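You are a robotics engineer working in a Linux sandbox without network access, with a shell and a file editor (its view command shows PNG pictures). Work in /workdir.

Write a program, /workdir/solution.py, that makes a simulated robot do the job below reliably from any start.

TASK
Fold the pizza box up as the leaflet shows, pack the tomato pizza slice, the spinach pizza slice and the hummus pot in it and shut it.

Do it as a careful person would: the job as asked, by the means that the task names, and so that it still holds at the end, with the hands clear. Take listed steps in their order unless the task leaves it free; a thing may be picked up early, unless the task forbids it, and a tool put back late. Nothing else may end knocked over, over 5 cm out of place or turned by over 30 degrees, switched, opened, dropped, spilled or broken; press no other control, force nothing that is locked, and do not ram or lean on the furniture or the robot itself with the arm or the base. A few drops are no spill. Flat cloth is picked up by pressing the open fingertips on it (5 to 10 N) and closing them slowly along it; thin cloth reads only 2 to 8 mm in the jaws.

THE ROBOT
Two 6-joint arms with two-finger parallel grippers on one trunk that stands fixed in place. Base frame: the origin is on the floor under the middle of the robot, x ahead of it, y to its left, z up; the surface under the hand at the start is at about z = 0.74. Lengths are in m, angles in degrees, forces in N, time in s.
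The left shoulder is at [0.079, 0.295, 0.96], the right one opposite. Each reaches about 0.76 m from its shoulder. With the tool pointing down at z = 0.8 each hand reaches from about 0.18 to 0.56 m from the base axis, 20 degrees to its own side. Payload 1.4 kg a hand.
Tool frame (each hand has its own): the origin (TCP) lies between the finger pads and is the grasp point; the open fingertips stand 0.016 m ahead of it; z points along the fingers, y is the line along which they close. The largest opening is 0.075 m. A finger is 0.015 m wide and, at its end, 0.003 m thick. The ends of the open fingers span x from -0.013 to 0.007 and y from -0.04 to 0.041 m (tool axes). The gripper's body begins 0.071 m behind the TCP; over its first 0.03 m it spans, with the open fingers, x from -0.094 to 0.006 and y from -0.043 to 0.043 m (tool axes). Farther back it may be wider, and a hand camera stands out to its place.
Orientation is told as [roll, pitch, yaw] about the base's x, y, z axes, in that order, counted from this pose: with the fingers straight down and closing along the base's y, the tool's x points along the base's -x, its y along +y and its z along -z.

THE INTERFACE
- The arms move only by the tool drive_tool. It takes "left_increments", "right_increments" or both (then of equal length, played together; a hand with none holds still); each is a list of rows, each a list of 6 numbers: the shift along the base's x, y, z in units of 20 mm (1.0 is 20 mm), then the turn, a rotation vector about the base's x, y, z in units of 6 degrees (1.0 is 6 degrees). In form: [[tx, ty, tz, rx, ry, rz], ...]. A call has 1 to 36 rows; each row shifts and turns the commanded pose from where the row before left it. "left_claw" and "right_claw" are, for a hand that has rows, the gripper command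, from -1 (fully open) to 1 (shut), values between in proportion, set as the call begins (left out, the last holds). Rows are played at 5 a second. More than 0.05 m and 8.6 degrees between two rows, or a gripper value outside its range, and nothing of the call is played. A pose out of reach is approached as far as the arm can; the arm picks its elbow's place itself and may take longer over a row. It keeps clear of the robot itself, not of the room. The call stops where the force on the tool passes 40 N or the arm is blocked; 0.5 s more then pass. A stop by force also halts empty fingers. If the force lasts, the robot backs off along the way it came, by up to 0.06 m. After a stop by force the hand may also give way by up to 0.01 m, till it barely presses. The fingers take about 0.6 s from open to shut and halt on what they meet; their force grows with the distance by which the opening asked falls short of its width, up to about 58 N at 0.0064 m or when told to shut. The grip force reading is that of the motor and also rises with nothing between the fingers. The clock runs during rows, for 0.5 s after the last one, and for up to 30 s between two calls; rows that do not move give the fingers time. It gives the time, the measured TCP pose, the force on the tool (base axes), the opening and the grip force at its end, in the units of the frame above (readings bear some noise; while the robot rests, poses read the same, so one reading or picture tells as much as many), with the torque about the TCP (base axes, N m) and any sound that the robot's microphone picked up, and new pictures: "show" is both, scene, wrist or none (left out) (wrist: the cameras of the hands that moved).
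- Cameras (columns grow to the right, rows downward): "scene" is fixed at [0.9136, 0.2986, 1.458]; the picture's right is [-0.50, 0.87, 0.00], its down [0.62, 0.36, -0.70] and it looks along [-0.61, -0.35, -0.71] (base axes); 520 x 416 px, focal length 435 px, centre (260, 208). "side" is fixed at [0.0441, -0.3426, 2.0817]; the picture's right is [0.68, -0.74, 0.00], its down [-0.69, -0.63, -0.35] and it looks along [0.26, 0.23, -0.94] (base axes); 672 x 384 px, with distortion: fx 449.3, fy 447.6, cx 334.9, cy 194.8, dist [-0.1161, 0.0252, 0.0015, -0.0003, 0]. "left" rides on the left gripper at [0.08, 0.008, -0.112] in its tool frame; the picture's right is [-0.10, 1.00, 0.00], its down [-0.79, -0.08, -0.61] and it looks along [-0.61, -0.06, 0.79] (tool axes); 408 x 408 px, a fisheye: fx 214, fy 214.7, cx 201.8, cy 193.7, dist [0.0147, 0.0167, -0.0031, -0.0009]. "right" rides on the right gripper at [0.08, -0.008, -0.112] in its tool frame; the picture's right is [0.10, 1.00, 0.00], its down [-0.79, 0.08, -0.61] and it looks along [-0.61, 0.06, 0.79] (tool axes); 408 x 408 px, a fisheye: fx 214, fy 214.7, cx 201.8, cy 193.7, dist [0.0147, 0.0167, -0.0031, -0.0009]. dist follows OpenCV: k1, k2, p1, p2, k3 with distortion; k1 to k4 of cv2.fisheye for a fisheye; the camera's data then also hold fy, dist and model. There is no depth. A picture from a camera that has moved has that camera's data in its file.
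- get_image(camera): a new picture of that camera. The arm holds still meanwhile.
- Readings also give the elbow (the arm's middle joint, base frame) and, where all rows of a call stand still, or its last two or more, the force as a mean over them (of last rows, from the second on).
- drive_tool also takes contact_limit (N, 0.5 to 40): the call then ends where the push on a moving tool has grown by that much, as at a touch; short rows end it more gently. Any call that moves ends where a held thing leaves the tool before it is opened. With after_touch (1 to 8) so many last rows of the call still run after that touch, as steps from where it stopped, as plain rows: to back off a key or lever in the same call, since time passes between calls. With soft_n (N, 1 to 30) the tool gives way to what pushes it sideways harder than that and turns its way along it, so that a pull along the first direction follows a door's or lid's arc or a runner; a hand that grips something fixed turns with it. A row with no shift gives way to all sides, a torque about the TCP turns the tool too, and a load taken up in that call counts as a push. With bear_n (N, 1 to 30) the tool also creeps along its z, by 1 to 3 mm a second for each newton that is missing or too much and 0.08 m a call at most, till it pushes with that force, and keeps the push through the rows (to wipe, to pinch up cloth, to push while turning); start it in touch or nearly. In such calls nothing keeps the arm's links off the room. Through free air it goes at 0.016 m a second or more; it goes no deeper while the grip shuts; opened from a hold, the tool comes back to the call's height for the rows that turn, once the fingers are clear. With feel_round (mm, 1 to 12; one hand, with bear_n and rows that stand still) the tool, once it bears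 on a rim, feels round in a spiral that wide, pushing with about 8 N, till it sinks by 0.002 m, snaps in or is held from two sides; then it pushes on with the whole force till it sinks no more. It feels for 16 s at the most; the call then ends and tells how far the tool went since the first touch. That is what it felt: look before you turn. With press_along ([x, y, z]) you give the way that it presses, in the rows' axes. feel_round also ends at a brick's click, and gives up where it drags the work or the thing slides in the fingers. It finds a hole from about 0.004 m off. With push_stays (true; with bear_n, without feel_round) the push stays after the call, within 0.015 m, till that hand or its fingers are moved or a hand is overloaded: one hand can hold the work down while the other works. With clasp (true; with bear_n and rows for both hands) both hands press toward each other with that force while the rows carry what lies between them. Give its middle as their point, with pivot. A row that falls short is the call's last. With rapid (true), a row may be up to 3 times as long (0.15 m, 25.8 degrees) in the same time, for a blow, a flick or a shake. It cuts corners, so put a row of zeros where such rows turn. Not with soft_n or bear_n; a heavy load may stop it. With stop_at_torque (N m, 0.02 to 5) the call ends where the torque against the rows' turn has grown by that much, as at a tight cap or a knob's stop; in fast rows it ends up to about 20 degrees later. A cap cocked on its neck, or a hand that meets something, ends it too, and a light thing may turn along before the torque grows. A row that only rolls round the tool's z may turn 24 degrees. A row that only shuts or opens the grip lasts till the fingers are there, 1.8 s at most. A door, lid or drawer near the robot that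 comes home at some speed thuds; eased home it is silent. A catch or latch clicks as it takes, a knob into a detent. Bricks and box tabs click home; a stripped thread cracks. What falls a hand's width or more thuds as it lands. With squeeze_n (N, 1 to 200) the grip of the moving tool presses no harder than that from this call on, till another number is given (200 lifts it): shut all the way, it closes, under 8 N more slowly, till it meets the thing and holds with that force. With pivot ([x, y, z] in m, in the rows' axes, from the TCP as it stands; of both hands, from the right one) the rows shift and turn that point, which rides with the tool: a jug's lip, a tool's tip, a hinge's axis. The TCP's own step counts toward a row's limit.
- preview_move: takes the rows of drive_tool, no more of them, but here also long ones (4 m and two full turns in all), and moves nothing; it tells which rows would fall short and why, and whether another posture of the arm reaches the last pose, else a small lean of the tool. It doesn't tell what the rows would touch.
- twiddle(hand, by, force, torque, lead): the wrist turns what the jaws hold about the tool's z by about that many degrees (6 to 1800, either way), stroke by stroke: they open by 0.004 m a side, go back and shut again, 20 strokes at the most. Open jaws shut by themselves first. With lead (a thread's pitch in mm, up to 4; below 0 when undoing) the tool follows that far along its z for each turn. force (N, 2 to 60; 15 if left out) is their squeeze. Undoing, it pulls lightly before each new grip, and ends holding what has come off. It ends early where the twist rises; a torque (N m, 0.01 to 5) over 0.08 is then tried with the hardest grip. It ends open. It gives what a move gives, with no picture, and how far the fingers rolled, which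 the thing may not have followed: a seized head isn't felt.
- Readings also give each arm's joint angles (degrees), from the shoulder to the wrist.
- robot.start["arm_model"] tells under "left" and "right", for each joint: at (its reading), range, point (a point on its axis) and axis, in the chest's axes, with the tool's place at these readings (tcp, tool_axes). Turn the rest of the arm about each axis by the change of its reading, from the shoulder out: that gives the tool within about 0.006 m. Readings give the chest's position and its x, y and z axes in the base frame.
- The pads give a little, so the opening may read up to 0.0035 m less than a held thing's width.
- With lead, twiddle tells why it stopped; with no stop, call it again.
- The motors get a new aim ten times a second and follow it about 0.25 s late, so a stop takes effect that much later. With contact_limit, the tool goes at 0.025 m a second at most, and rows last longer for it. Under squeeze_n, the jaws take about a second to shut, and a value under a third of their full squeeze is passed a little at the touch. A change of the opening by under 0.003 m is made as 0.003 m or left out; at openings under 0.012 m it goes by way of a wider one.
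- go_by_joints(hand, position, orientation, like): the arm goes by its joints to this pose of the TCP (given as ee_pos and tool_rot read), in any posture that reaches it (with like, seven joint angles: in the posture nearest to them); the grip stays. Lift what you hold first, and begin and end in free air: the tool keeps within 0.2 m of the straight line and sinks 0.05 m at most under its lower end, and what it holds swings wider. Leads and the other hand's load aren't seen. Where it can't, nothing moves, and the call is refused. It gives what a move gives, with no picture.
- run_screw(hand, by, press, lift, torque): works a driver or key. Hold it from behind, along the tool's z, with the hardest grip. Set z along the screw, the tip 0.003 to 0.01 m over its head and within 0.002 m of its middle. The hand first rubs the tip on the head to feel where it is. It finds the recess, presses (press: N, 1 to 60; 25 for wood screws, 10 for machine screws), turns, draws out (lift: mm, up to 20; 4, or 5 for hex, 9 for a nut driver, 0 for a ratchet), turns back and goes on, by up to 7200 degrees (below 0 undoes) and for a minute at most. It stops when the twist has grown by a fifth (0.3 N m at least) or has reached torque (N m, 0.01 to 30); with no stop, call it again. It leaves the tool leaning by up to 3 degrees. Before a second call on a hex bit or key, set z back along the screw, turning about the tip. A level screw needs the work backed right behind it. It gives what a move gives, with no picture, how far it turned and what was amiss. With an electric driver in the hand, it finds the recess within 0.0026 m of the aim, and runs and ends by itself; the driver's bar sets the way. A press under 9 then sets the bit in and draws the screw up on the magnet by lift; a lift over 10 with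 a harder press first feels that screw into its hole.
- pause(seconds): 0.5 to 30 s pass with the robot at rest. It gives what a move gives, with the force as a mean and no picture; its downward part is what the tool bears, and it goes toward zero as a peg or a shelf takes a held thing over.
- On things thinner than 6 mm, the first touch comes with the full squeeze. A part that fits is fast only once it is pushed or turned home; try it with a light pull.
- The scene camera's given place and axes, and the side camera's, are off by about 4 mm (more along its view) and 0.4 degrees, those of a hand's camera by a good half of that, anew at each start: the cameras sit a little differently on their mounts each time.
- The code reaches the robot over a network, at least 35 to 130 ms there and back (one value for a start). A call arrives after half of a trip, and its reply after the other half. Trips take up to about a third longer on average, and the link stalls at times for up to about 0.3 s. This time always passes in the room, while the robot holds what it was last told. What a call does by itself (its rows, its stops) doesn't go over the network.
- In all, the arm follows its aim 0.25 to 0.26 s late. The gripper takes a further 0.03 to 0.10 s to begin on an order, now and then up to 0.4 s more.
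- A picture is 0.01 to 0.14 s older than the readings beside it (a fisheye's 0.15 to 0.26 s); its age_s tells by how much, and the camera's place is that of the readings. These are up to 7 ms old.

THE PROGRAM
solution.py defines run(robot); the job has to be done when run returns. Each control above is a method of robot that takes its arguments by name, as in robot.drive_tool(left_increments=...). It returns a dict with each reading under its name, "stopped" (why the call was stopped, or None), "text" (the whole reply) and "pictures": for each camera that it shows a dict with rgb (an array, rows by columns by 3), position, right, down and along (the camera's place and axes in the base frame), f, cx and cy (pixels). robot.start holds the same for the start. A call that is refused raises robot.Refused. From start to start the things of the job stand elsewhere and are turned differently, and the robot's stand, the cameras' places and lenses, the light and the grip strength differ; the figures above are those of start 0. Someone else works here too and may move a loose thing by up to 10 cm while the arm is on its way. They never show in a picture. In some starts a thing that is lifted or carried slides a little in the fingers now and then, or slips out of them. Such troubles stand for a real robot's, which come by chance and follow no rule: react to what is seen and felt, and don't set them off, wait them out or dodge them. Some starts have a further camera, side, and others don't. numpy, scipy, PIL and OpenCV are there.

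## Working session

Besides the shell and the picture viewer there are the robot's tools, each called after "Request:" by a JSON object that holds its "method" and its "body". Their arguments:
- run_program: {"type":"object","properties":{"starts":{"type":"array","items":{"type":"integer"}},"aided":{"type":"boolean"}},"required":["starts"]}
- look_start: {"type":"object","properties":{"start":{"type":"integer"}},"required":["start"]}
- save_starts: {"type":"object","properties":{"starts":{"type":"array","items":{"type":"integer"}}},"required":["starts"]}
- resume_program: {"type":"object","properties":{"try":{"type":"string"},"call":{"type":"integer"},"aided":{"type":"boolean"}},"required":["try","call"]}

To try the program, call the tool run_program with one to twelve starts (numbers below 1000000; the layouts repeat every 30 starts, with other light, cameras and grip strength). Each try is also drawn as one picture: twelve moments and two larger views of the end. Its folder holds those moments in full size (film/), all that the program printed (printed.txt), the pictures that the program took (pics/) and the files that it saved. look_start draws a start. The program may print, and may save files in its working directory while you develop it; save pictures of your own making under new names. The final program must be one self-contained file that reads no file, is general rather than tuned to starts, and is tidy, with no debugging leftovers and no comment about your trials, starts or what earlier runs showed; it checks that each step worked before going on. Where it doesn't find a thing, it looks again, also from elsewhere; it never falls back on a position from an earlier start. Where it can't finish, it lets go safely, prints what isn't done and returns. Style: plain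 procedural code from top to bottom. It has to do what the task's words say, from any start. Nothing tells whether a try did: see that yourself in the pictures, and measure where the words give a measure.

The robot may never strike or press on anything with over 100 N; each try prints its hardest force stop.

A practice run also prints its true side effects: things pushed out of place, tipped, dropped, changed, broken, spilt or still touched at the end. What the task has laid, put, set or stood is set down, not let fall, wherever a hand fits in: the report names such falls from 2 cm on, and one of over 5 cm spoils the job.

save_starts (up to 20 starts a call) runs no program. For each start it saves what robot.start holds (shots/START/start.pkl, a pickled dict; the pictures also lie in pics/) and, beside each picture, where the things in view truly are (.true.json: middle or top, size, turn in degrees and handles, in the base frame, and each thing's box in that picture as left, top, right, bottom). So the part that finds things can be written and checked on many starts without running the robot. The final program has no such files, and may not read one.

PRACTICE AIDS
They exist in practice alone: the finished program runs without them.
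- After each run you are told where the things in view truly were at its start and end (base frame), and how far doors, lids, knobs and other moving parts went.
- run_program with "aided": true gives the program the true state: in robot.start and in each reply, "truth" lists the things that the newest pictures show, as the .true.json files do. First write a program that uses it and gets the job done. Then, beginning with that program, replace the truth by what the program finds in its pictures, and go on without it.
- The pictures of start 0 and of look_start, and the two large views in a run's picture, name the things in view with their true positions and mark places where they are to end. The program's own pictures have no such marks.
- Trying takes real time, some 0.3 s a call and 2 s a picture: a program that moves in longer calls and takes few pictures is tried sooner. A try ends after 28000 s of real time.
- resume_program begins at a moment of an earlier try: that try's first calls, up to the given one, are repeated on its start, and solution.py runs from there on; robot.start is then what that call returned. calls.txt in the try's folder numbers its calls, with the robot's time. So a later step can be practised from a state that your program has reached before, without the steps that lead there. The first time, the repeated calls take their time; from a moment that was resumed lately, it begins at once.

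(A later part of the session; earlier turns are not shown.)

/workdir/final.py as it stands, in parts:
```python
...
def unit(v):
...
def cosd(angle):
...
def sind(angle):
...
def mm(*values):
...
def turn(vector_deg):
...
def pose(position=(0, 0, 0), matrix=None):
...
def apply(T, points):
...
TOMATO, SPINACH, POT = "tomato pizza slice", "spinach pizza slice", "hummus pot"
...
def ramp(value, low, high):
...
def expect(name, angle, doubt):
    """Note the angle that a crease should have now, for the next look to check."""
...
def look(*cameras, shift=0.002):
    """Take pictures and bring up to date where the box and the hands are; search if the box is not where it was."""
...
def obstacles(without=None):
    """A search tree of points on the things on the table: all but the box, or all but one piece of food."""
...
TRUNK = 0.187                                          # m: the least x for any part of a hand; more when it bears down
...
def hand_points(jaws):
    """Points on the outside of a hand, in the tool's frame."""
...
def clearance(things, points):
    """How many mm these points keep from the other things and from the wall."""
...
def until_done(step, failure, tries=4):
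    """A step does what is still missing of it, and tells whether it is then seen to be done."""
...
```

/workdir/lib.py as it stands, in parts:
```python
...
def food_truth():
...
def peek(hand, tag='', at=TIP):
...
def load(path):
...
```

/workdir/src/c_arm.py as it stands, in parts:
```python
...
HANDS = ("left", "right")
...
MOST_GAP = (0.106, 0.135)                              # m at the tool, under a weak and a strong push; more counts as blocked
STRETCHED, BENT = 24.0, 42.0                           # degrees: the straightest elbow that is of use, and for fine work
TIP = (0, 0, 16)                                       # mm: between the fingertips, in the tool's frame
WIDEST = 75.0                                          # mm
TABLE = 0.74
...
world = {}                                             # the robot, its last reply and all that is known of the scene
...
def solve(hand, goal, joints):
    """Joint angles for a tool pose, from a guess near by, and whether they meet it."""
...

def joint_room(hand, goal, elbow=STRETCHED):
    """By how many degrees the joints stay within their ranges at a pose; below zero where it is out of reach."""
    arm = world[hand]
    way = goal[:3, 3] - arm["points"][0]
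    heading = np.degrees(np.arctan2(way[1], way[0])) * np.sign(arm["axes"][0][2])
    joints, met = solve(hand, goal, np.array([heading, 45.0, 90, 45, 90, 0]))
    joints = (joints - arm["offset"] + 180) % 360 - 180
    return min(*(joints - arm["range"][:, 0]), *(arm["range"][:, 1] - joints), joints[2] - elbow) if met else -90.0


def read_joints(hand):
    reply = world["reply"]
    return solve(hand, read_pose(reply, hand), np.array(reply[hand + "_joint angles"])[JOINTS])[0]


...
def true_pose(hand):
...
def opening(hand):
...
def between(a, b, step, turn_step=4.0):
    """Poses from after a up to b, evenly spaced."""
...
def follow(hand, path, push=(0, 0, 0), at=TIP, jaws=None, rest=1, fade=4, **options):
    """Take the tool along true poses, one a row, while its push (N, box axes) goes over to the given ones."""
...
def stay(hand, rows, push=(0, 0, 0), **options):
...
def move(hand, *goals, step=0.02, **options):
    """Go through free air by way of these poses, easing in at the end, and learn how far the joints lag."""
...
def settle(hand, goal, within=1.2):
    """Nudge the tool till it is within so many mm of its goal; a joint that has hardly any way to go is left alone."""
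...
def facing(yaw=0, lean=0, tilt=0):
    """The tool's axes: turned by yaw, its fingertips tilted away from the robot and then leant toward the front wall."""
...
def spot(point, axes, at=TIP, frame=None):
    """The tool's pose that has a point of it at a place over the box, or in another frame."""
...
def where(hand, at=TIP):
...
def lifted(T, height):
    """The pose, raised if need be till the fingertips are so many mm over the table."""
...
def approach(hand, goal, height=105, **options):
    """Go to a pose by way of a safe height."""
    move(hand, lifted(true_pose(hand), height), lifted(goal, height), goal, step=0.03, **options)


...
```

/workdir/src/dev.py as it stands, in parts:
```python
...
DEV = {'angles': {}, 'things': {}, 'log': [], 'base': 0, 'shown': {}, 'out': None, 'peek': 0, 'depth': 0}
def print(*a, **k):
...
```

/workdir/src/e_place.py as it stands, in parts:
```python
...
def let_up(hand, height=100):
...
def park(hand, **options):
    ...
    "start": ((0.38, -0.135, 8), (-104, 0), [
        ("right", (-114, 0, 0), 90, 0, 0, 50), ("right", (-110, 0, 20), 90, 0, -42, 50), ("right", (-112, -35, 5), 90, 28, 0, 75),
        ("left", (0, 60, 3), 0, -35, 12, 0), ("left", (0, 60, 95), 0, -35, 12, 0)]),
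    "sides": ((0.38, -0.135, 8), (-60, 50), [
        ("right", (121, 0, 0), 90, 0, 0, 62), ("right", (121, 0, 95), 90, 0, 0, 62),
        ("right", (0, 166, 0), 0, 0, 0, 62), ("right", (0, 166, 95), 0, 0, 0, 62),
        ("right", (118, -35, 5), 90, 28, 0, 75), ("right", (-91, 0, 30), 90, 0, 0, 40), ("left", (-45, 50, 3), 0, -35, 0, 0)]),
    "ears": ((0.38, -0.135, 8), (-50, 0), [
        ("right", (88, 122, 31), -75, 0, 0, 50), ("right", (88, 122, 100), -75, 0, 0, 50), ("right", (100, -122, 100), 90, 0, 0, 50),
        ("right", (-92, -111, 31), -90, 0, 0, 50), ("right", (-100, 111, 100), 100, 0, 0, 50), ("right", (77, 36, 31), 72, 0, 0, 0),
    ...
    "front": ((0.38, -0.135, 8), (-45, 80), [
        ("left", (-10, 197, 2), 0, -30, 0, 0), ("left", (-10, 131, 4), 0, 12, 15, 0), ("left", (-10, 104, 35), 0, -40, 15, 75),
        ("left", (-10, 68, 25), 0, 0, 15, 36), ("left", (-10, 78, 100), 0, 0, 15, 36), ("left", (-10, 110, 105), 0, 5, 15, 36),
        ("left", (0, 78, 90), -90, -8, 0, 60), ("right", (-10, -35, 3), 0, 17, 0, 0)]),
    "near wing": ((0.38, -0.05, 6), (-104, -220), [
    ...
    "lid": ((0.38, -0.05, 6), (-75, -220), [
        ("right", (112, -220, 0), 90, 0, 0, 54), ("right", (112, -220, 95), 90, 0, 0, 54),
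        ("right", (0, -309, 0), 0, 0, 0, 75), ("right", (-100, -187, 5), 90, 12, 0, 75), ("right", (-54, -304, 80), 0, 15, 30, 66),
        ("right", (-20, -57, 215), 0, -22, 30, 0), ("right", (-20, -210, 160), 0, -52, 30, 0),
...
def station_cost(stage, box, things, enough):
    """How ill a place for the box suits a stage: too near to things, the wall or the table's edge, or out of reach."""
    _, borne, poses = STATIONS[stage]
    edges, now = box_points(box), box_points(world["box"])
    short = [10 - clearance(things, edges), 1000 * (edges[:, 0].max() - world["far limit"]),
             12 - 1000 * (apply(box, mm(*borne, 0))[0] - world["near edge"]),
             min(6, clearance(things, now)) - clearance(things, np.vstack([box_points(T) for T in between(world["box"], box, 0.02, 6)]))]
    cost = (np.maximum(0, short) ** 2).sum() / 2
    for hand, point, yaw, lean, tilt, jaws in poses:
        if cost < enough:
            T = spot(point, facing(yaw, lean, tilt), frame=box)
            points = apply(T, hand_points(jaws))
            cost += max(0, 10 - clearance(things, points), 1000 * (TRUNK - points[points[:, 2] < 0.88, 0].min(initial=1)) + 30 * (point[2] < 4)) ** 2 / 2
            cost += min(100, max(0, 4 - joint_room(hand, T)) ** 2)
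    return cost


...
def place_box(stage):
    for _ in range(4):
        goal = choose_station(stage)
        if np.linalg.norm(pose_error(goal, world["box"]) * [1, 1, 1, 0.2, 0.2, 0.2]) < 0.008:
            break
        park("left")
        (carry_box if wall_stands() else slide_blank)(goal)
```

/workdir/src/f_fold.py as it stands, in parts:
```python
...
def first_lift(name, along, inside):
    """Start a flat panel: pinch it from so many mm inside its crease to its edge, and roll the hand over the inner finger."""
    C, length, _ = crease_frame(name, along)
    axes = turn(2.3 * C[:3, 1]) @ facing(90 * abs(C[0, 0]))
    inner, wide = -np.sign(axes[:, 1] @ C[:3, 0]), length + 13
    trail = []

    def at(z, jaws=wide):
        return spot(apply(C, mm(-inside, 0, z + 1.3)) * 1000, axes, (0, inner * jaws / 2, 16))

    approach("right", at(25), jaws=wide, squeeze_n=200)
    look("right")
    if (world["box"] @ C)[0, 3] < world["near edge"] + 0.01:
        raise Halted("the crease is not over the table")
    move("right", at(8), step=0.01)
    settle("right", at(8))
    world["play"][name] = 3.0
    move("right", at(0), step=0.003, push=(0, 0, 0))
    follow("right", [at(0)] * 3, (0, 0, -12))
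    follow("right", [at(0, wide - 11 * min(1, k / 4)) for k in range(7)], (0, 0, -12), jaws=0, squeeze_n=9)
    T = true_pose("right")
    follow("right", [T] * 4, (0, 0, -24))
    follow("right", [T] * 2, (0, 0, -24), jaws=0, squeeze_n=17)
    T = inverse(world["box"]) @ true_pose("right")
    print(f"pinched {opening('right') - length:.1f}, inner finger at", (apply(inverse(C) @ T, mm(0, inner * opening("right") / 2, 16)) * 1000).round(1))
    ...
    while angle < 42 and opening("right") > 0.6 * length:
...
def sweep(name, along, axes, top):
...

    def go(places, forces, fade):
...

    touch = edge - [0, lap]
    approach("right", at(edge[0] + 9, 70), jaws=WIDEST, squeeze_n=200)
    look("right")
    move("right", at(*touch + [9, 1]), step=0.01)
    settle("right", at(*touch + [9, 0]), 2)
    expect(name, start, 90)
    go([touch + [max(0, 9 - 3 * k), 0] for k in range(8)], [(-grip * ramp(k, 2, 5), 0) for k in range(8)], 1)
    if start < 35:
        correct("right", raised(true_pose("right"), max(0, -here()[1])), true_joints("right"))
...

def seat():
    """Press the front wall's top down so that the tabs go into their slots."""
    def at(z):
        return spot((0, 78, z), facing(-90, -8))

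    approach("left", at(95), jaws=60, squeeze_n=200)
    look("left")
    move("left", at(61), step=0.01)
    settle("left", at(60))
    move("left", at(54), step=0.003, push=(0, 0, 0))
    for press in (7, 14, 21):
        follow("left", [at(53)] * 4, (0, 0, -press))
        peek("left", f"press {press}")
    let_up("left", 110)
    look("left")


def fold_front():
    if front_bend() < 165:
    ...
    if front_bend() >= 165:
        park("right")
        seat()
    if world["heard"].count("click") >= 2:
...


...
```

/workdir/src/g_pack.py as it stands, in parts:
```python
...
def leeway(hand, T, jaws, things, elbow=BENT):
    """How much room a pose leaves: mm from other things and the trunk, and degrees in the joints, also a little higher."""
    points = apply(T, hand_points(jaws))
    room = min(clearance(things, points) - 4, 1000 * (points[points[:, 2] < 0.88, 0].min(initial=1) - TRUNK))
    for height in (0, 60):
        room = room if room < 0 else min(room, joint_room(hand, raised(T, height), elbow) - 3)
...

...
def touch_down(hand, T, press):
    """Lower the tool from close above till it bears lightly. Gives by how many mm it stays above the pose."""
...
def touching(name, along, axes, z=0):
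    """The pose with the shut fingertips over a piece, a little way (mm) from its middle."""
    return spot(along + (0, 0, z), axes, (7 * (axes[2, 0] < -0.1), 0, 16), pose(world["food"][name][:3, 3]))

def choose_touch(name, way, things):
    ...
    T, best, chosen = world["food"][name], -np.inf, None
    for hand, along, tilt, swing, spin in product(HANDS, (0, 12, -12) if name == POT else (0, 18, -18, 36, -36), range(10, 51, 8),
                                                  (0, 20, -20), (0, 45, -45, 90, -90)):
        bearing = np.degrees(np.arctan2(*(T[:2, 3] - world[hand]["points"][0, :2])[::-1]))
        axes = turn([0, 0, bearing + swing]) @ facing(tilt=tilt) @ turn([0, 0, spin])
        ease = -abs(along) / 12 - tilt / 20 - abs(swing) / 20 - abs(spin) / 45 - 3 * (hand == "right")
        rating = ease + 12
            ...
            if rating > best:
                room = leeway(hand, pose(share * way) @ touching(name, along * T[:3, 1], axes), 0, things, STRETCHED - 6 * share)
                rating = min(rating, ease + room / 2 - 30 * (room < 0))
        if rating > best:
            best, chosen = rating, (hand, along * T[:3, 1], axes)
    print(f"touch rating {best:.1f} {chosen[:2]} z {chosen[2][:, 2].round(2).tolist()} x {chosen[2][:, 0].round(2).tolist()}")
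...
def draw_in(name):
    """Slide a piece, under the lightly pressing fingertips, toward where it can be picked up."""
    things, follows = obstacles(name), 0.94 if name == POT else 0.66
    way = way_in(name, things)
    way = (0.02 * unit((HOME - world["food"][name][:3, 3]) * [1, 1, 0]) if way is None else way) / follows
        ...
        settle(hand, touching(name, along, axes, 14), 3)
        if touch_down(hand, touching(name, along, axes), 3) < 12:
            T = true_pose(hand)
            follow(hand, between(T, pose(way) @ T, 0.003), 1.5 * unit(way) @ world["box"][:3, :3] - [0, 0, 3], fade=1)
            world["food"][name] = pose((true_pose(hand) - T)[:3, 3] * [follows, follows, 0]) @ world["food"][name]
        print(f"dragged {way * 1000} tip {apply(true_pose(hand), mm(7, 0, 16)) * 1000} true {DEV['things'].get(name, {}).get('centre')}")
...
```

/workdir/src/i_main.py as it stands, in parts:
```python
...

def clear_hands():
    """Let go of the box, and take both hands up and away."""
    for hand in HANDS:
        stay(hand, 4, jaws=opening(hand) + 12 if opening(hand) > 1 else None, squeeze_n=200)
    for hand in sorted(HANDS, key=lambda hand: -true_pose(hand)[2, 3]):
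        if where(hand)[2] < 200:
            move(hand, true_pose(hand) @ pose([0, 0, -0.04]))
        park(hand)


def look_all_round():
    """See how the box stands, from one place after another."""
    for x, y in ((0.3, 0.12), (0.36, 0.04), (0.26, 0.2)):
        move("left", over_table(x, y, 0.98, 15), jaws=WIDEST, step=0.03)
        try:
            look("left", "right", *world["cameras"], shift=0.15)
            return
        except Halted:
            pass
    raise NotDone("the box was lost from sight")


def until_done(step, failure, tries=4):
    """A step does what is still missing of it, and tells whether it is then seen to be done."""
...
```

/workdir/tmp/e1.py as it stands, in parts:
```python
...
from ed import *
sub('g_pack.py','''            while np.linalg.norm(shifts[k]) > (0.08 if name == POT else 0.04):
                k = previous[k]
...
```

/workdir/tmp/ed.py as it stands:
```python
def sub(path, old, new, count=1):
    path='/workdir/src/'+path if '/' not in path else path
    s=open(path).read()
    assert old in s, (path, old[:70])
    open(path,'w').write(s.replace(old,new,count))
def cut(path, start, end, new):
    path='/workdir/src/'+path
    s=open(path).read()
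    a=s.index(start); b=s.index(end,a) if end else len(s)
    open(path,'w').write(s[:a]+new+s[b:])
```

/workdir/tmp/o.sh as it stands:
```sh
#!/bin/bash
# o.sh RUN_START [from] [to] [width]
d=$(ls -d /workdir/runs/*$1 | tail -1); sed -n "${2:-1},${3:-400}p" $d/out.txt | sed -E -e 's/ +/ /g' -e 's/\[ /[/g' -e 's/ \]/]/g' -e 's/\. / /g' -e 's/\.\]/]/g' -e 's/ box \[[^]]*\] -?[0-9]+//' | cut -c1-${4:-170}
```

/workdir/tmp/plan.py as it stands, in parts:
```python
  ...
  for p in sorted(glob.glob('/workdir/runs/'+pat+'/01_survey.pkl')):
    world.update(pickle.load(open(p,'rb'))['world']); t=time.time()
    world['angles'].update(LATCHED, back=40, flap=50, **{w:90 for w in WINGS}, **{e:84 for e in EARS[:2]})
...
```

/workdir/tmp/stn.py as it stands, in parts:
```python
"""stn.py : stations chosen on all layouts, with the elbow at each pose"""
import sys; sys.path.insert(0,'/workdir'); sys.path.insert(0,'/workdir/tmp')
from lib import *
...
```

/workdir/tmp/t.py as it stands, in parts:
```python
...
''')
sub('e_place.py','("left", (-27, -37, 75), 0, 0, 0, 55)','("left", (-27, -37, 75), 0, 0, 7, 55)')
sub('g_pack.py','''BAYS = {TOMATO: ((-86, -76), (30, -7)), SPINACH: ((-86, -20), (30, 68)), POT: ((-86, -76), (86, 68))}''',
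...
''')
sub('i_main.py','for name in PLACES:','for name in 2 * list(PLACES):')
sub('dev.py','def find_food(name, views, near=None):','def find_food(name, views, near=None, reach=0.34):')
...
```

```bash
cd /workdir && sed -i "s/t=time.time()$/t=time.time(); world['attempts']=[]/" tmp/plan.py && python3 tmp/plan.py '087_start*' '100_start*' '104_start2*' 2>&1 | cut -c10-190
```

```text
0 box [380 -50] | t[258 263] ok11/0 | s[410 131] ok36/7 | h[579 234] ok22/23  1s
1 box [380 -62] | s[479  89] ok25/7 | h[369 140] ok27/23 | t[587 104] l[-40   0]r10.7 ok4/28  7s
2 box [380 -50] | t[354 129] ok19/21 | s[593  50] ok3/35 | h[643 -35] r[-62  38]r4.9 ok1/31  25s
3 box [380 -62] | t[284 151] ok24/0 | s[484  95] ok14/7  0s
4 box [380 -50] | t[382 283] ok16/0 | s[520 245] ok11/7 | h[634 170] ok3/31  1s
5 box [380 -50] | t[263 207] ok13/7 | s[408 183] ok26/7 | h[594 126] ok14/27  1s
6 box [400 -50] | t[409 114] ok23/14 | s[577  61] ok12/35 | h[719 133] l[-75 -25]r-0.8 l[-50 -25]r6.5 ok12/31  39s
7 box [380 -50] | t[365 146] ok20/7 | h[597  56] ok1/31 | s[690  52] NOWAY | s[690  52] NOWAY | s[690  52] NOWAY | s[690  52] NOWAY LEFT  27s
10 box [410 -50] | t[421 328] ok3/35 | h[447 205] ok38/23 | s[638 192] l[-40   0]r10.3 l[-40   0]r10.7 ok5/0  10s
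11 box [380 -50] | t[422 154] ok1/21 | s[544  13] ok12/28 | h[603 127] ok20/31  1s
12 box [380 -50] | t[334 175] ok41/7 | s[486 156] ok16/14 | h[617 236] ok10/31  1s
13 box [400 -50] | t[542  28] l[0 25]r10.7 ok10/35 | h[659  15] l[-75  25]r8.5 ok11/31 | s[689 -91] r[-25  25]r4.9 l[-25  25]r5.5 l[-25  25]r8.1 l[-25  25]r7.4 l[-25  25]r7.4 l[-25 
14 box [380 -50] | t[329 208] ok7/0 | s[456 133] ok15/7 | h[585  55] ok12/31  1s
15 box [380 -50] | t[342 187] ok14/21 | h[462 172] ok19/23 | s[250 278] r[22 -33]r4.4 l[18 -36]r8.7 ok7/0  2s
16 box [380 -75] | t[316  95] ok18/7 | s[452  51] ok2/14 | h[307 249] ok10/31  1s
17 box [380 -50] | t[337 169] ok7/7 | s[439 128] ok14/7 | h[600  75] ok12/31  1s
18 box [380 -50] | t[355 231] ok17/35 | h[643 124] l[-25   0]r9.9 ok10/31 | s[754 161] l[-40   0]r0.2 l[-39 -10]r5.7 l[-36 -18]r8.5 ok9/35  16s
8 box [380 -50] | t[352 154] ok15/14 | s[506  81] ok3/14 | h[649  81] l[-50   0]r6.1 ok10/31  19s
9 box [380 -50] | t[371 110] ok14/21 | s[505  68] l[ 0 -25]r8.0 ok5/14 | h[610  51] l[-50   0]r5.1 ok6/27  21s
20 box [380 -50] | t[374 175] ok22/7 | s[526 127] ok18/14 | h[605 208] ok4/31  1s
21 box [380 -50] | t[308 148] ok0/7 | s[453 134] ok6/0 | h[577 214] ok7/23  1s
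22 box [380 -38] | t[318 296] ok11/14 | s[536 259] ok3/7 | h[691 194] l[-50   0]r9.5 ok8/31  14s
23 box [380 -62] | t[377  85] ok18/14 | s[563  84] l[-36 -18]r9.7 l[-22  33]r8.5 ok2/0 | h[715 191] l[-62 -38]r-4.1 l[-62 -38]r-1.8 ok3/31  64s
24 box [420 -38] | t[410  99] ok4/7 | s[600 103] l[ 0 -25]r1.7 ok16/35 | h[750 119] l[-75 -12]r-32.7 l[-75 -25]r-2.0 ok8/31  29s
25 box [380 -50] | t[338 105] ok18/7 | s[477  75] l[0 25]r10.3 ok10/7 | h[622  37] l[-25  25]r9.9 ok12/31  11s
26 box [380 -62] | t[306 154] ok19/7 | s[510  65] ok20/21 | h[605 150] ok14/31  1s
27 box [380 -62] | t[323 164] ok3/7 | s[347  78] ok13/28 | h[519 148] ok19/23  1s
28 box [380 -50] | t[326 188] ok19/7 | s[571 100] ok0/35 | h[711 122] l[-75   0]r7.8 l[-25   0]r9.9 ok12/31  33s
29 box [380 -50] | h[371 117] ok17/23 | t[379 236] l[-25 -25]r7.5 ok10/0 | s[567 116] l[-40   0]r10.7 ok4/7  4s
```

```bash
cd /workdir && python3 - <<'EOF'
import sys; sys.path.insert(0,'/workdir/tmp')
from ed import *
sub('c_arm.py','''STRETCHED, BENT = 24.0, 42.0                           # degrees: the straightest elbow that is of use, and for fine work''',
'''STRETCHED, BENT, STEADY = 24.0, 42.0, 60.0             # degrees: the straightest elbow to reach, to grasp and not to tremble''')
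cut('c_arm.py','def joint_room(','def read_joints(','''def posture(hand, goal):
    """The joint readings at a pose; far out of range where it can't be reached."""
    arm = world[hand]
    way = goal[:3, 3] - arm["points"][0]
    heading = np.degrees(np.arctan2(way[1], way[0])) * np.sign(arm["axes"][0][2])
    joints, met = solve(hand, goal, np.array([heading, 45.0, 90, 45, 90, 0]))
    return (joints - arm["offset"] + 180) % 360 - 180 if met else arm["range"][:, 0] - 90


def joint_room(hand, goal, elbow=STRETCHED):
    """By how many degrees the joints stay within their ranges at a pose; below zero where it is out of reach."""
    joints, limits = posture(hand, goal), world[hand]["range"]
    return min(*(joints - limits[:, 0]), *(limits[:, 1] - joints), joints[2] - elbow)


''')
sub('c_arm.py','''    """Go to a pose by way of a safe height."""
    move(hand, lifted(true_pose(hand), height), lifted(goal, height), goal, step=0.03, **options)''','''    """Go to a pose by way of a safe height; the hand takes a half turn by way of its middle position."""
    way = [lifted(true_pose(hand), height), lifted(goal, height), goal]
    if way[0][:3, 0] @ goal[:3, 0] < cosd(150):
        way.insert(1, pose((way[0] + way[1])[:3, 3] / 2 - mm(40, 0, 0), facing()))
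    move(hand, *way, step=0.03, **options)''')
sub('e_place.py','''            cost += min(100, max(0, 4 - joint_room(hand, T)) ** 2)''','''            cost += min(100, max(0, 4 - joint_room(hand, T)) ** 2 + max(0, STEADY - posture(hand, T)[2]) ** 2 / 20)''')
sub('e_place.py','''("right", (-112, -35, 5), 90, 28, 0, 75),''','''("right", (-117, -35, 5), 90, 28, 0, 75),''')
sub('e_place.py','''        ("right", (121, 0, 0), 90, 0, 0, 62), ("right", (121, 0, 95), 90, 0, 0, 62),
        ("right", (0, 166, 0), 0, 0, 0, 62), ("right", (0, 166, 95), 0, 0, 0, 62),
        ("right", (118, -35, 5), 90, 28, 0, 75),''','''        ("right", (121, 0, 0), -90, 0, 0, 64), ("right", (121, 0, 40), -90, 0, 0, 64),
        ("right", (0, 166, 0), 0, 0, 0, 62), ("right", (0, 166, 40), 0, 0, 0, 62),
        ("right", (118, -35, 5), 90, 28, 0, 75),''')
sub('e_place.py','''("right", (88, 122, 100), -75, 0, 0, 50), ("right", (100, -122, 100), 90, 0, 0, 50),''','''("right", (88, 122, 70), -75, 0, 0, 50), ("right", (100, -122, 70), 90, 0, 0, 50),''')
sub('e_place.py','''("left", (-10, 131, 4), 0, 12, 15, 0),''','''("left", (-10, 130, 5), 0, 27, 15, 0),''')
sub('e_place.py','''        ("left", (0, 78, 90), -90, -8, 0, 60), ("right", (-10, -35, 3), 0, 17, 0, 0)]),''','''        ("right", (0, 78, 95), 90, 8, 0, 60), ("right", (-10, -35, 3), 0, 17, 0, 0)]),''')
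sub('e_place.py','''("right", (112, -220, 95), 90, 0, 0, 54),''','''("right", (112, -220, 40), 90, 0, 0, 54),''')
sub('e_place.py','''("right", (-100, -187, 5), 90, 12, 0, 75)''','''("right", (-105, -187, 5), 90, 12, 0, 75)''')
# first lift
sub('f_fold.py','''    axes = turn(2.3 * C[:3, 1]) @ facing(90 * abs(C[0, 0]))
    inner, wide = -np.sign(axes[:, 1] @ C[:3, 0]), length + 13
''','''    yaw = max((90, -90), key=lambda yaw: min(8, joint_room("right", spot(apply(C, mm(22, 0, 30)) * 1000, facing(yaw)), STEADY)))
    axes = turn(2.3 * C[:3, 1]) @ facing(yaw * abs(C[0, 0]))
    inner, wide, clear = -np.sign(axes[:, 1] @ C[:3, 0]), length + 15, 9 + length * sind(world["angles"][name])
''')
sub('f_fold.py','''    approach("right", at(25), jaws=wide, squeeze_n=200)''','''    approach("right", at(clear + 18), jaws=wide, squeeze_n=200)''')
sub('f_fold.py','''    move("right", at(8), step=0.01)
    settle("right", at(8))
''','''    move("right", at(clear + 12), at(clear), step=0.008)
    settle("right", at(clear))
''')
sub('f_fold.py','''at(0, wide - 11 * min(1, k / 4))''','''at(0, wide - 13 * min(1, k / 4))''')
sub('f_fold.py','''    approach("right", at(edge[0] + 9, 70), jaws=WIDEST, squeeze_n=200)
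    look("right")
    move("right", at(*touch + [9, 1]), step=0.01)
    settle("right", at(*touch + [9, 0]), 2)
    expect(name, start, 90)
    go([touch + [max(0, 9 - 3 * k), 0] for k in range(8)], [(-grip * ramp(k, 2, 5), 0) for k in range(8)], 1)
''','''    approach("right", at(edge[0] + 13, 70), jaws=WIDEST, squeeze_n=200)
    look("right")
    move("right", at(*edge + [13, 10]), step=0.01)
    settle("right", at(*edge + [13, 10]), 2)
    move("right", at(*touch + [12, 1]), step=0.005, push=(0, 0, 0))
    expect(name, start, 90)
    go([touch + [max(0, 12 - 3 * k), 0] for k in range(9)], [(-grip * ramp(k, 3, 6), 0) for k in range(9)], 1)
''')
cut('f_fold.py','def seat():','def fold_front():','''def seat():
    """Press the front wall's top down so that the tabs go into their slots."""
    def at(z):
        return spot((0, 78, z), facing(90, 8))

    approach("right", at(95), jaws=60, squeeze_n=200)
    look("right")
    move("right", at(61), step=0.01)
    settle("right", at(60))
    move("right", at(54), step=0.003, push=(0, 0, 0))
    for press in (7, 14, 21):
        follow("right", [at(53)] * 4, (0, 0, -press))
        peek("right", f"press {press}")
    let_up("right", 110)
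    look("right")


''')
sub('f_fold.py','''        park("right")
        seat()''','''        park("left")
        seat()''')
cut('i_main.py','def clear_hands():','def look_all_round():','''def clear_hands():
    """Let go of the box, and take both hands up and away; one that is hindered waits for the other."""
    def ease(hand):
        stay(hand, 4, jaws=opening(hand) + 12 if opening(hand) > 1 else None, squeeze_n=200)

    def withdraw(hand):
        if where(hand)[2] < 150:
            move(hand, true_pose(hand) @ pose([0, 0, -0.04]))
        park(hand)

    hands = sorted(HANDS, key=lambda hand: -world[hand]["push"][2])
    for action in (ease, withdraw):
        waiting = hands * 3
        while waiting:
            hand = waiting.pop(0)
            try:
                action(hand)
                waiting = [other for other in waiting if other != hand]
            except (Halted, world["robot"].Refused):
                pass


''')
EOF
./build.py && python3 tmp/stn.py sides,ears,front,lid | cut -c1-230 | awk 'NR%2==1 || /^(19|24|13) /'
```

```text
2279 lines
0 e0.18 w-0.53 |si* 380 -135 4 c0: 75 73 64 62 81 125 104 |ea 380 -135 4 c0: 63 59 81 141 100 67 100 |fr* 360 -123 8 c0: 128 61 134 82 78 81 94 112 |li 370 -50 6 c0: 81 79 102 145 138 96 124 72 65 102
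2 e0.28 w-0.68 |si 400 -135 17 c1: 59 56 70 68 59 126 108 |ea* 360 -173 12 c0: 82 79 87 139 119 85 118 |fr* 340 -148 0 c1: 119 56 128 78 74 77 101 123 |li 380 -50 6 c0: 77 75 98 142 136 94 123 68 61 100
4 e0.27 w-0.48 |si* 380 -135 8 c0: 73 71 68 66 78 127 107 |ea 380 -135 8 c0: 64 60 79 138 104 69 108 |fr* 370 -110 8 c0: 126 63 134 84 80 82 89 108 |li* 380 -38 6 c0: 76 74 99 142 138 91 120 72 65 102
6 e0.32 w-0.62 |si* 400 -160 8 c0: 67 65 69 67 70 127 97 |ea 400 -160 8 c0: 62 58 73 133 106 66 100 |fr* 360 -148 -16 c13: 83 54 106 70 65 67 91 127 |li* 380 -50 10 c0: 71 69 92 139 130 97 125 70 63 102
8 e0.28 w-0.64 |si* 380 -135 8 c0: 73 71 68 66 78 127 107 |ea* 370 -160 8 c0: 75 71 85 140 111 78 109 |fr* 360 -123 8 c0: 128 61 134 82 79 81 94 112 |li 380 -50 6 c0: 77 75 99 142 136 94 123 68 61 100
10 e0.33 w-0.49 |si* 410 -148 8 c0: 60 58 61 58 64 123 97 |ea* 390 -148 8 c0: 63 59 76 136 105 68 104 |fr* 390 -110 4 c0: 115 58 126 79 74 77 82 105 |li 390 -50 14 c0: 60 57 81 133 121 97 125 68 60 101
12 e0.22 w-0.53 |si* 380 -135 8 c0: 73 71 68 66 78 127 107 |ea 380 -135 8 c3: 64 60 79 138 104 69 108 |fr* 370 -110 8 c0: 126 63 134 84 80 83 89 108 |li* 380 -38 6 c0: 76 74 99 142 138 91 120 72 65 102
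13 e0.33 w-0.63 |si* 410 -185 8 c0: 65 62 73 70 66 128 89 |ea 410 -185 8 c0: 63 59 70 130 110 68 94 |fr* 390 -110 4 c0: 115 58 126 79 75 77 82 105 |li 390 -50 14 c1: 60 58 81 133 121 97 125 68 61 101
14 e0.22 w-0.58 |si* 380 -135 8 c0: 73 71 68 66 78 127 107 |ea 380 -135 8 c2: 64 60 79 138 104 69 108 |fr* 380 -110 8 c0: 124 60 132 81 78 80 87 106 |li* 380 -50 6 c0: 77 75 99 142 136 94 123 68 61 100
16 e0.23 w-0.58 |si* 380 -185 8 c0: 79 76 83 81 79 134 96 |ea* 410 -198 4 c0: 64 60 73 132 109 69 84 |fr* 330 -173 0 c30: 119 44 126 71 67 70 108 127 |li* 350 -88 10 c0: 86 84 100 147 131 108 137 68 60 101
18 e0.28 w-0.57 |si* 380 -135 8 c0: 73 71 68 66 78 127 107 |ea 380 -135 8 c0: 64 61 79 138 104 69 108 |fr* 380 -110 8 c0: 124 60 132 81 78 80 87 106 |li* 380 -50 6 c0: 77 75 99 142 136 94 123 68 61 100
19 e0.33 w-0.63 |si* 410 -223 8 c0: 68 65 82 80 65 132 78 |ea 410 -223 8 c0: 70 67 71 127 117 74 90 |fr* 400 -35 12 c55: 127 81 139 97 93 94 60 89 |li* 360 -50 14 c21: 75 72 92 140 128 102 130 78 72 108
20 e0.28 w-0.53 |si 400 -135 7 c2: 64 62 60 57 70 122 102 |ea* 380 -148 8 c0: 68 64 80 138 107 72 107 |fr* 370 -123 8 c0: 125 57 132 80 76 79 92 109 |li 380 -50 6 c0: 77 75 99 142 136 94 123 68 61 100
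22 e0.23 w-0.47 |si* 380 -123 8 c0: 72 69 64 61 77 125 109 |ea 380 -123 8 c1: 61 57 78 138 101 65 109 |fr 380 -123 8 c1: 123 54 130 77 74 76 89 106 |li* 380 -38 6 c0: 76 74 99 142 138 91 120 72 65 102
24 e0.33 w-0.64 |si* 410 -160 4 c0: 64 62 61 58 69 123 91 |ea* 400 -160 8 c0: 62 58 73 133 106 66 100 |fr* 370 -148 -12 c22: 88 49 108 69 63 66 90 122 |li* 390 -50 10 c0: 67 64 88 137 128 95 123 66 59 99
26 e0.23 w-0.59 |si* 380 -160 8 c0: 76 74 76 74 79 131 102 |ea* 370 -135 8 c0: 68 65 83 141 105 72 111 |fr* 370 -123 8 c0: 125 57 132 80 76 79 92 109 |li 380 -62 6 c1: 78 76 98 143 135 97 126 64 56 97
28 e0.23 w-0.57 |si* 380 -135 8 c0: 73 71 68 66 78 127 107 |ea 380 -135 8 c0: 64 60 79 138 104 69 108 |fr* 380 -110 8 c0: 124 60 132 81 77 80 87 105 |li* 380 -50 6 c0: 77 75 98 142 136 94 123 68 61 100
```

```bash
cd /workdir && python3 - <<'EOF'
import sys; sys.path.insert(0,'/workdir/tmp')
from ed import *
sub('g_pack.py','''    """How much room a pose leaves: mm from other things and the trunk, and degrees in the joints, also a little higher."""
    points = apply(T, hand_points(jaws))
    room = min(clearance(things, points) - 4, 1000 * (points[points[:, 2] < 0.88, 0].min(initial=1) - TRUNK))
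''','''    """How much room a pose leaves: mm from other things, the table and the trunk, and degrees in the joints, also a little higher."""
    points, body = apply(T, hand_points(jaws)), hand_points(jaws)[:, 2] < -0.04
    room = min(clearance(things, points) - 4, 1000 * (points[body, 2].min() - TABLE) - 8,
               1000 * (points[points[:, 2] < 0.88, 0].min(initial=1) - TRUNK))
''')
sub('g_pack.py','''    return spot(along + (0, 0, z), axes, (7 * (axes[2, 0] < -0.1), 0, 16), pose(world["food"][name][:3, 3]))''',
'''    lowest = (7 * (axes[2, 0] < -0.1), -3 * np.clip(3 * axes[2, 1], -1, 1), 16)
    return spot(along + (0, 0, z), axes, lowest, pose(world["food"][name][:3, 3]))''')
sub('g_pack.py','''    for hand, along, tilt, swing, spin in product(HANDS, (0, 12, -12) if name == POT else (0, 18, -18, 36, -36), range(10, 51, 8),
                                                  (0, 20, -20), (0, 45, -45, 90, -90)):''','''    places = [-5 * unit(way)] if name == POT else [along * T[:3, 1] for along in (0, 18, -18, 36, -36)]
    for hand, along, tilt, swing, spin in product(HANDS, places, range(10, 67, 8), (0, 20, -20), (0, 45, -45, 90, -90)):''')
sub('g_pack.py','''ease = -abs(along) / 12''','''ease = -np.linalg.norm(along) / 12''')
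sub('g_pack.py','''touching(name, along * T[:3, 1], axes), 0''','''touching(name, along, axes), 0''')
sub('g_pack.py','''(hand, along * T[:3, 1], axes)''','''(hand, along, axes)''')
sub('g_pack.py','''        if touch_down(hand, touching(name, along, axes), 3) < 12:
            T = true_pose(hand)
            follow(hand, between(T, pose(way) @ T, 0.003), 1.5 * unit(way) @ world["box"][:3, :3] - [0, 0, 3], fade=1)
''','''        if -9 < touch_down(hand, touching(name, along, axes), press) < 12:
            T = true_pose(hand)
            path = between(T, pose(way) @ T, 0.003)
            for k in range(0, len(path), 4):
                if (T - true_pose(hand))[2, 3] < 0.005:
                    follow(hand, path[k:k + 4], 0.5 * press * unit(way) @ world["box"][:3, :3] - [0, 0, press], fade=1, rest=0)
                    print(f"  tip {(true_pose(hand) - T)[:3, 3] * 1000} J3 {read_joints(hand)[2]:.0f}")
                    DEV['peek'] and peek(hand, 'drag')
''')
sub('g_pack.py','''    things, follows = obstacles(name), 0.94 if name == POT else 0.66
''','''    things, (follows, press) = obstacles(name), (0.94, 4) if name == POT else (0.66, 3)
''')
EOF
./build.py && python3 tmp/plan.py '087_start[267]' '100_start1[38]' '104_start2[2348]' 2>&1 | cut -c10-190; grep saved runs/104_start28/out.txt; sed -n 171,182p src/dev.py
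```

```text
2286 lines
2 box [370 -38] | t[354 129] ok19/21 | s[593  50] r[-36 -18]r4.8 ok4/28 | h[643 -35] r[-62  38]r4.5 ok0/31  31s
6 box [400 -38] | t[409 114] ok23/14 | s[577  61] ok19/35 | h[719 133] l[-75   0]r-3.5 l[-50 -25]r1.7 ok8/31  50s
7 box [370 -38] | t[365 146] ok20/7 | h[597  56] ok1/31 | s[690  52] NOWAY | s[690  52] NOWAY | s[690  52] NOWAY | s[690  52] NOWAY LEFT  29s
13 box [400 -25] | t[542  28] l[0 25]r10.7 ok10/35 | h[659  15] l[-75  25]r-1.5 ok8/31 | s[689 -91] r[-33 -22]r-2.6 r[-22  33]r0.9 l[-25 -25]r2.5 l[-25 -25]r-1.3 l[-28 -28]r-0.9 l[-
18 box [370 -38] | t[355 231] ok17/35 | h[643 124] l[-25   0]r9.5 ok10/31 | s[754 161] l[-40   0]r0.2 l[-40   0]r3.8 l[-39 -10]r8.4 l[-25 -25]r9.3 ok7/28  21s
22 box [380 -38] | t[318 296] ok11/14 | s[536 259] ok3/7 | h[691 194] l[-50   0]r8.5 ok8/31  15s
23 box [360 -62] | t[377  85] ok16/14 | s[563  84] l[-36 -18]r9.7 l[-36  18]r11.1 ok2/7 | h[715 191] l[-62 -38]r-3.1 l[-62 -38]r-2.7 ok3/31  60s
24 box [420 -38] | t[410  99] ok4/14 | s[600 103] r[ 0 -25]r1.6 ok16/35 | h[750 119] l[-75 -12]r-4.8 l[-75 -25]r-0.5 ok8/31  49s
28 box [370 -38] | t[326 188] ok19/7 | s[571 100] l[-36 -18]r10.7 ok7/21 | h[711 122] l[-75   0]r6.7 l[-25   0]r9.5 ok12/31  34s
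saved 01_survey at call 10 t 13.8
saved 02_raise_near_side at call 80 t 164.9
saved 03_raise_far_side at call 173 t 339.2
saved 04_fold_ears at call 231 t 472.1
saved 05_fold_front at call 314 t 628.7
saved 06_raise_lid_parts at call 523 t 994.8
saved 07_stand_back at call 580 t 1101.3
saved 08_pack_next at call 604 t 1159.5
saved 09_pack_next at call 655 t 1253.2
saved 10_pack_next at call 710 t 1355.7
saved 11_pack_next at call 796 t 1565.3
saved 12_pack_next at call 874 t 1761.0
saved 13_pack_next at call 952 t 1956.3
saved 14_pack_next at call 1030 t 2149.7
saved 15_pack_next at call 1108 t 2342.6
def peek(hand, tag='', at=TIP):
    if DEV['peek']:
        world['robot'].get_image(camera='scene' if DEV['peek'] > 1 else hand)
    r = world['reply']
    B = true_box()
    if B is not None and np.linalg.norm(B[:2, 3] - DEV.get('was', B)[:2, 3]) > 0.0025 or B is not None and 'was' not in DEV:
        tag = f"(box {(B[:2, 3] * 1000).round(0)} {heading(B):.0f}) " + tag
        DEV['was'] = B
    print(f"{tag} {hand[0]} at {where(hand, at).round(1)} F {(world[hand]['push'][:3] @ world['box'][:3, :3]).round(1)} w {opening(hand):.1f}/{r[hand + '_grasp_force']:.0f} {changes()}")


def save(name):
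```

```bash
cd /workdir && ./build.py - <<'EOF'
load('104_start28/10_pack_next')
DEV['peek'] = 2
until_done(pack_next, "pack", 2)
print(food_truth())
EOF
```

```text
2286 lines
```

Request:
{"method": "resume_program", "body": {"try": "104_start28", "call": 710, "aided": true}}

```text
start 28: the program ran to its end; ended at 1503 s after 82 calls; force stops 1, the hardest at 40 N; side effects: none; picture: runs/111_start28/film.png
truly, at the start (base frame, m): pizza box middle [0.387, -0.124, 0.741], turned -176.0 degrees; tomato pizza slice middle [0.326, 0.181, 0.748], turned -153.0 degrees; pizza box inside top [0.387, -0.126, 0.743], turned -176.0 degrees; spinach pizza slice middle [0.573, 0.091, 0.748], turned 11.0 degrees; hummus pot middle [0.711, 0.115, 0.75], turned -168.0 degrees; pizza box right side middle [0.271, -0.133, 0.741], turned to 0.0 degrees (shut 90.0, open 0.0); burner body middle [0.463, 0.58, 0.788], turned -90.0 degrees; pizza box right front ear middle [0.263, -0.026, 0.741], turned to -0.0 degrees (shut 90.0, open 0.0); small flame crown middle [0.298, 0.412, 0.75], turned -90.0 degrees; pizza box front wall middle [0.379, -0.018, 0.741], turned to -0.0 degrees (shut 90.0, open 0.0); pizza box wall top middle [0.377, 0.01, 0.741], turned to -0.0 degrees (shut 90.0, open 0.0); pizza box right back ear middle [0.28, -0.238, 0.741], turned to 0.0 degrees (shut 90.0, open 0.0); pizza box back wall middle [0.395, -0.23, 0.741], turned to -0.0 degrees (shut 90.0, open 0.0); pizza box inner wall middle [0.375, 0.037, 0.741], turned to 0.0 degrees (shut 90.0, open 0.0); enamel ring middle [0.408, 0.377, 0.747], turned -90.0 degrees; small enamel disc middle [0.298, 0.34, 0.747], turned -90.0 degrees
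truly, at the end (base frame, m): pizza box middle [0.385, -0.033, 0.741], turned -175.0 degrees; tomato pizza slice middle [0.357, -0.072, 0.751], turned -86.0 degrees; pizza box inside top [0.385, -0.035, 0.743], turned -175.0 degrees; spinach pizza slice middle [0.35, -0.012, 0.751], turned 95.0 degrees; hummus pot middle [0.442, -0.034, 0.753], turned -148.0 degrees; pizza box wall top middle [0.377, 0.045, 0.791], turned to 82.5 degrees (shut 90.0, open 0.0); pizza box inner wall middle [0.378, 0.042, 0.767], turned to 96.6 degrees (shut 90.0, open 0.0); pizza box right side middle [0.293, -0.041, 0.766], turned to 89.7 degrees (shut 90.0, open 0.0); pizza box front wall middle [0.377, 0.049, 0.766], turned to 89.5 degrees (shut 90.0, open 0.0); pizza box right back ear middle [0.328, -0.119, 0.766], turned to 85.3 degrees (shut 90.0, open 0.0); pizza box left side middle [0.476, -0.024, 0.766], turned to 89.2 degrees (shut 90.0, open 0.0); pizza box left back ear middle [0.456, -0.107, 0.766], turned to 84.7 degrees (shut 90.0, open 0.0); pizza box back wall middle [0.394, -0.134, 0.756], turned to 36.1 degrees (shut 90.0, open 0.0); pizza box lid flap middle [0.407, -0.282, 0.878], turned to 43.3 degrees (shut 90.0, open 0.0); pizza box right lid wing middle [0.314, -0.216, 0.832], turned to 89.5 degrees (shut 90.0, open 0.0); pizza box lid middle [0.401, -0.216, 0.815], turned to -0.9 degrees (shut 90.0, open 0.0)
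truly, parts that move: pizza box right side turns from 90 (shut) to 0 (open) degrees: 0 at the start, 0 to 155.6 on the way, 89.7 at the end; pizza box right front ear turns from 90 (shut) to 0 (open) degrees: -0 at the start, -60.7 to 160.4 on the way, 89.6 at the end; pizza box front wall turns from 90 (shut) to 0 (open) degrees: -0 at the start, -7.3 to 90.8 on the way, 89.5 at the end; pizza box wall top turns from 90 (shut) to 0 (open) degrees: -0 at the start, -4.3 to 103.8 on the way, 82.5 at the end; pizza box right back ear turns from 90 (shut) to 0 (open) degrees: 0 at the start, -60.6 to 160.7 on the way, 85.3 at the end; pizza box back wall turns from 90 (shut) to 0 (open) degrees: -0 at the start, -1.2 to 90.5 on the way, 36.1 at the end; pizza box inner wall turns from 90 (shut) to 0 (open) degrees: 0 at the start, 0 to 110.1 on the way, 96.6 at the end; pizza box right lid wing turns from 90 (shut) to 0 (open) degrees: 0 at the start, 0 to 169.8 on the way, 89.5 at the end
```

```bash
cd /workdir && ls runs | tail -1; tmp/o.sh 111_start28 1 70 170
```

```text
111_start28
> pack_next 
 station pack 0.380 -0.025 6 cost 0, here 6
 > carry_box 
 look#0 right 0.69 corr [3 -1 -2] err [4 6] -0.2 
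 look#1 right,scene,side 0.93 corr [0 4 -6] err [-1 7] 0.2 
 > fetch hummus pot
 grip -111.0 [711.5 122] 90 23
 > draw_in hummus pot
 touch rating 5.3 ('left', array([5., -0., -0])) z [0.74, -0.2, -0.64] x [0.26, 0.96, -0.0]
 rise 9.4
 touch -2.5 after 2
 tip [-11.5 -1.7 2.4] J3 66
 (box [384 -33] 5) drag l at [337.5 128 23.1] F [-2 0.2 -4] w 0.0/39 
 tip [-22.9 -0.4 2.5] J3 72
 drag l at [326.2 130.2 23.3] F [-2 0.2 -4] w 0.0/40 
 tip [-34.7 -0.6 2.5] J3 76
 drag l at [314.5 131.1 23.2] F [-2 0.2 -4] w 0.0/39 
 tip [-46.1 -0.7 2.7] J3 80
 drag l at [303.1 132 23.5] F [-2 0.2 -4] w 0.0/39 
 tip [-58.4 -0.6 3] J3 85
 drag l at [290.9 133.3 23.7] F [-2 0.2 -4] w 0.0/40 
 tip [-70.5 -0.6 2.9] J3 89
 drag l at [278.9 134.4 23.7] F [-2 0.2 -4] w 0.0/40 
 tip [-79 -1 2.8] J3 91
 drag l at [270.3 134.8 23.6] F [-2 0.2 -4] w 0.0/39 
 dragged [-79.8 0 0] tip [641.5 139 763.6] true [0.637, 0.117, 0.75]
 rise 4.1
 grip -0.1 [635.4 135.8] -30 31
 > draw_in hummus pot
 touch rating 8.9 ('left', array([5., -0., -0])) z [0.54, -0.15, -0.83] x [-0.76, -0.52, -0.4]
 rise -9.4
 touch -4.2 after 1
 tip [-11.5 -0.8 1.8] J3 62
 drag l at [269.9 135 22.5] F [-2 0.2 -4] w 0.0/39 
 tip [-25.1 -0.6 1.8] J3 68
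 drag l at [256.3 136.4 22.6] F [-2 0.2 -4] w 0.0/39 
 tip [-28 -0.1 1.4] J3 69
 drag l at [253.5 137.1 22.2] F [-2 0.2 -4] w 0.0/39 
 dragged [-26.6 0 0] tip [617.4 129.4 759.4] true [0.61, 0.118, 0.75]
 rise 1.9
 grip 12.5 [611.2 131.7] -15 31
 > pick hummus pot 31
 rise -3.0
 rise -3.0
 touch 2.0 after 1
 high 2.0 off [0 0] l at [249.6 132.8 2.3] F [0 0 -1.5] w 69.9/0 
 shut l at [250 133.9 3.5] F [0 0 0] w 51.0/6 
 > put hummus pot 31
 look#2 left 0.82 corr [-3 -1 2] err [2 8] -0.3 
 in hand [-5.2 -0.1] 0.83 was 0.0 to [54 -3]
 touch 4.1 after 1
 set 4.1 l at [64.5 -5.1 9] F [0 0 -1.5] w 51.0/7 
 look#3 left 0.90 corr [0 3 1] err [1 8] -0.6 
 t [-29.7 -36.8] -91
 s [-32.3 23.5] 89
 h [58.6 -8.2] 15
saved 01_pack_next at call 792 t 1502.7
t [-31 -36 11] 89 | s [-33 24 11] 90 | h [57 -6 13] 27
end: call 792 t 1502.7 real 75 s cpu 19 s
```

```bash
cd /workdir && ./build.py - < tmp/all.txt
```

```text
2286 lines
```

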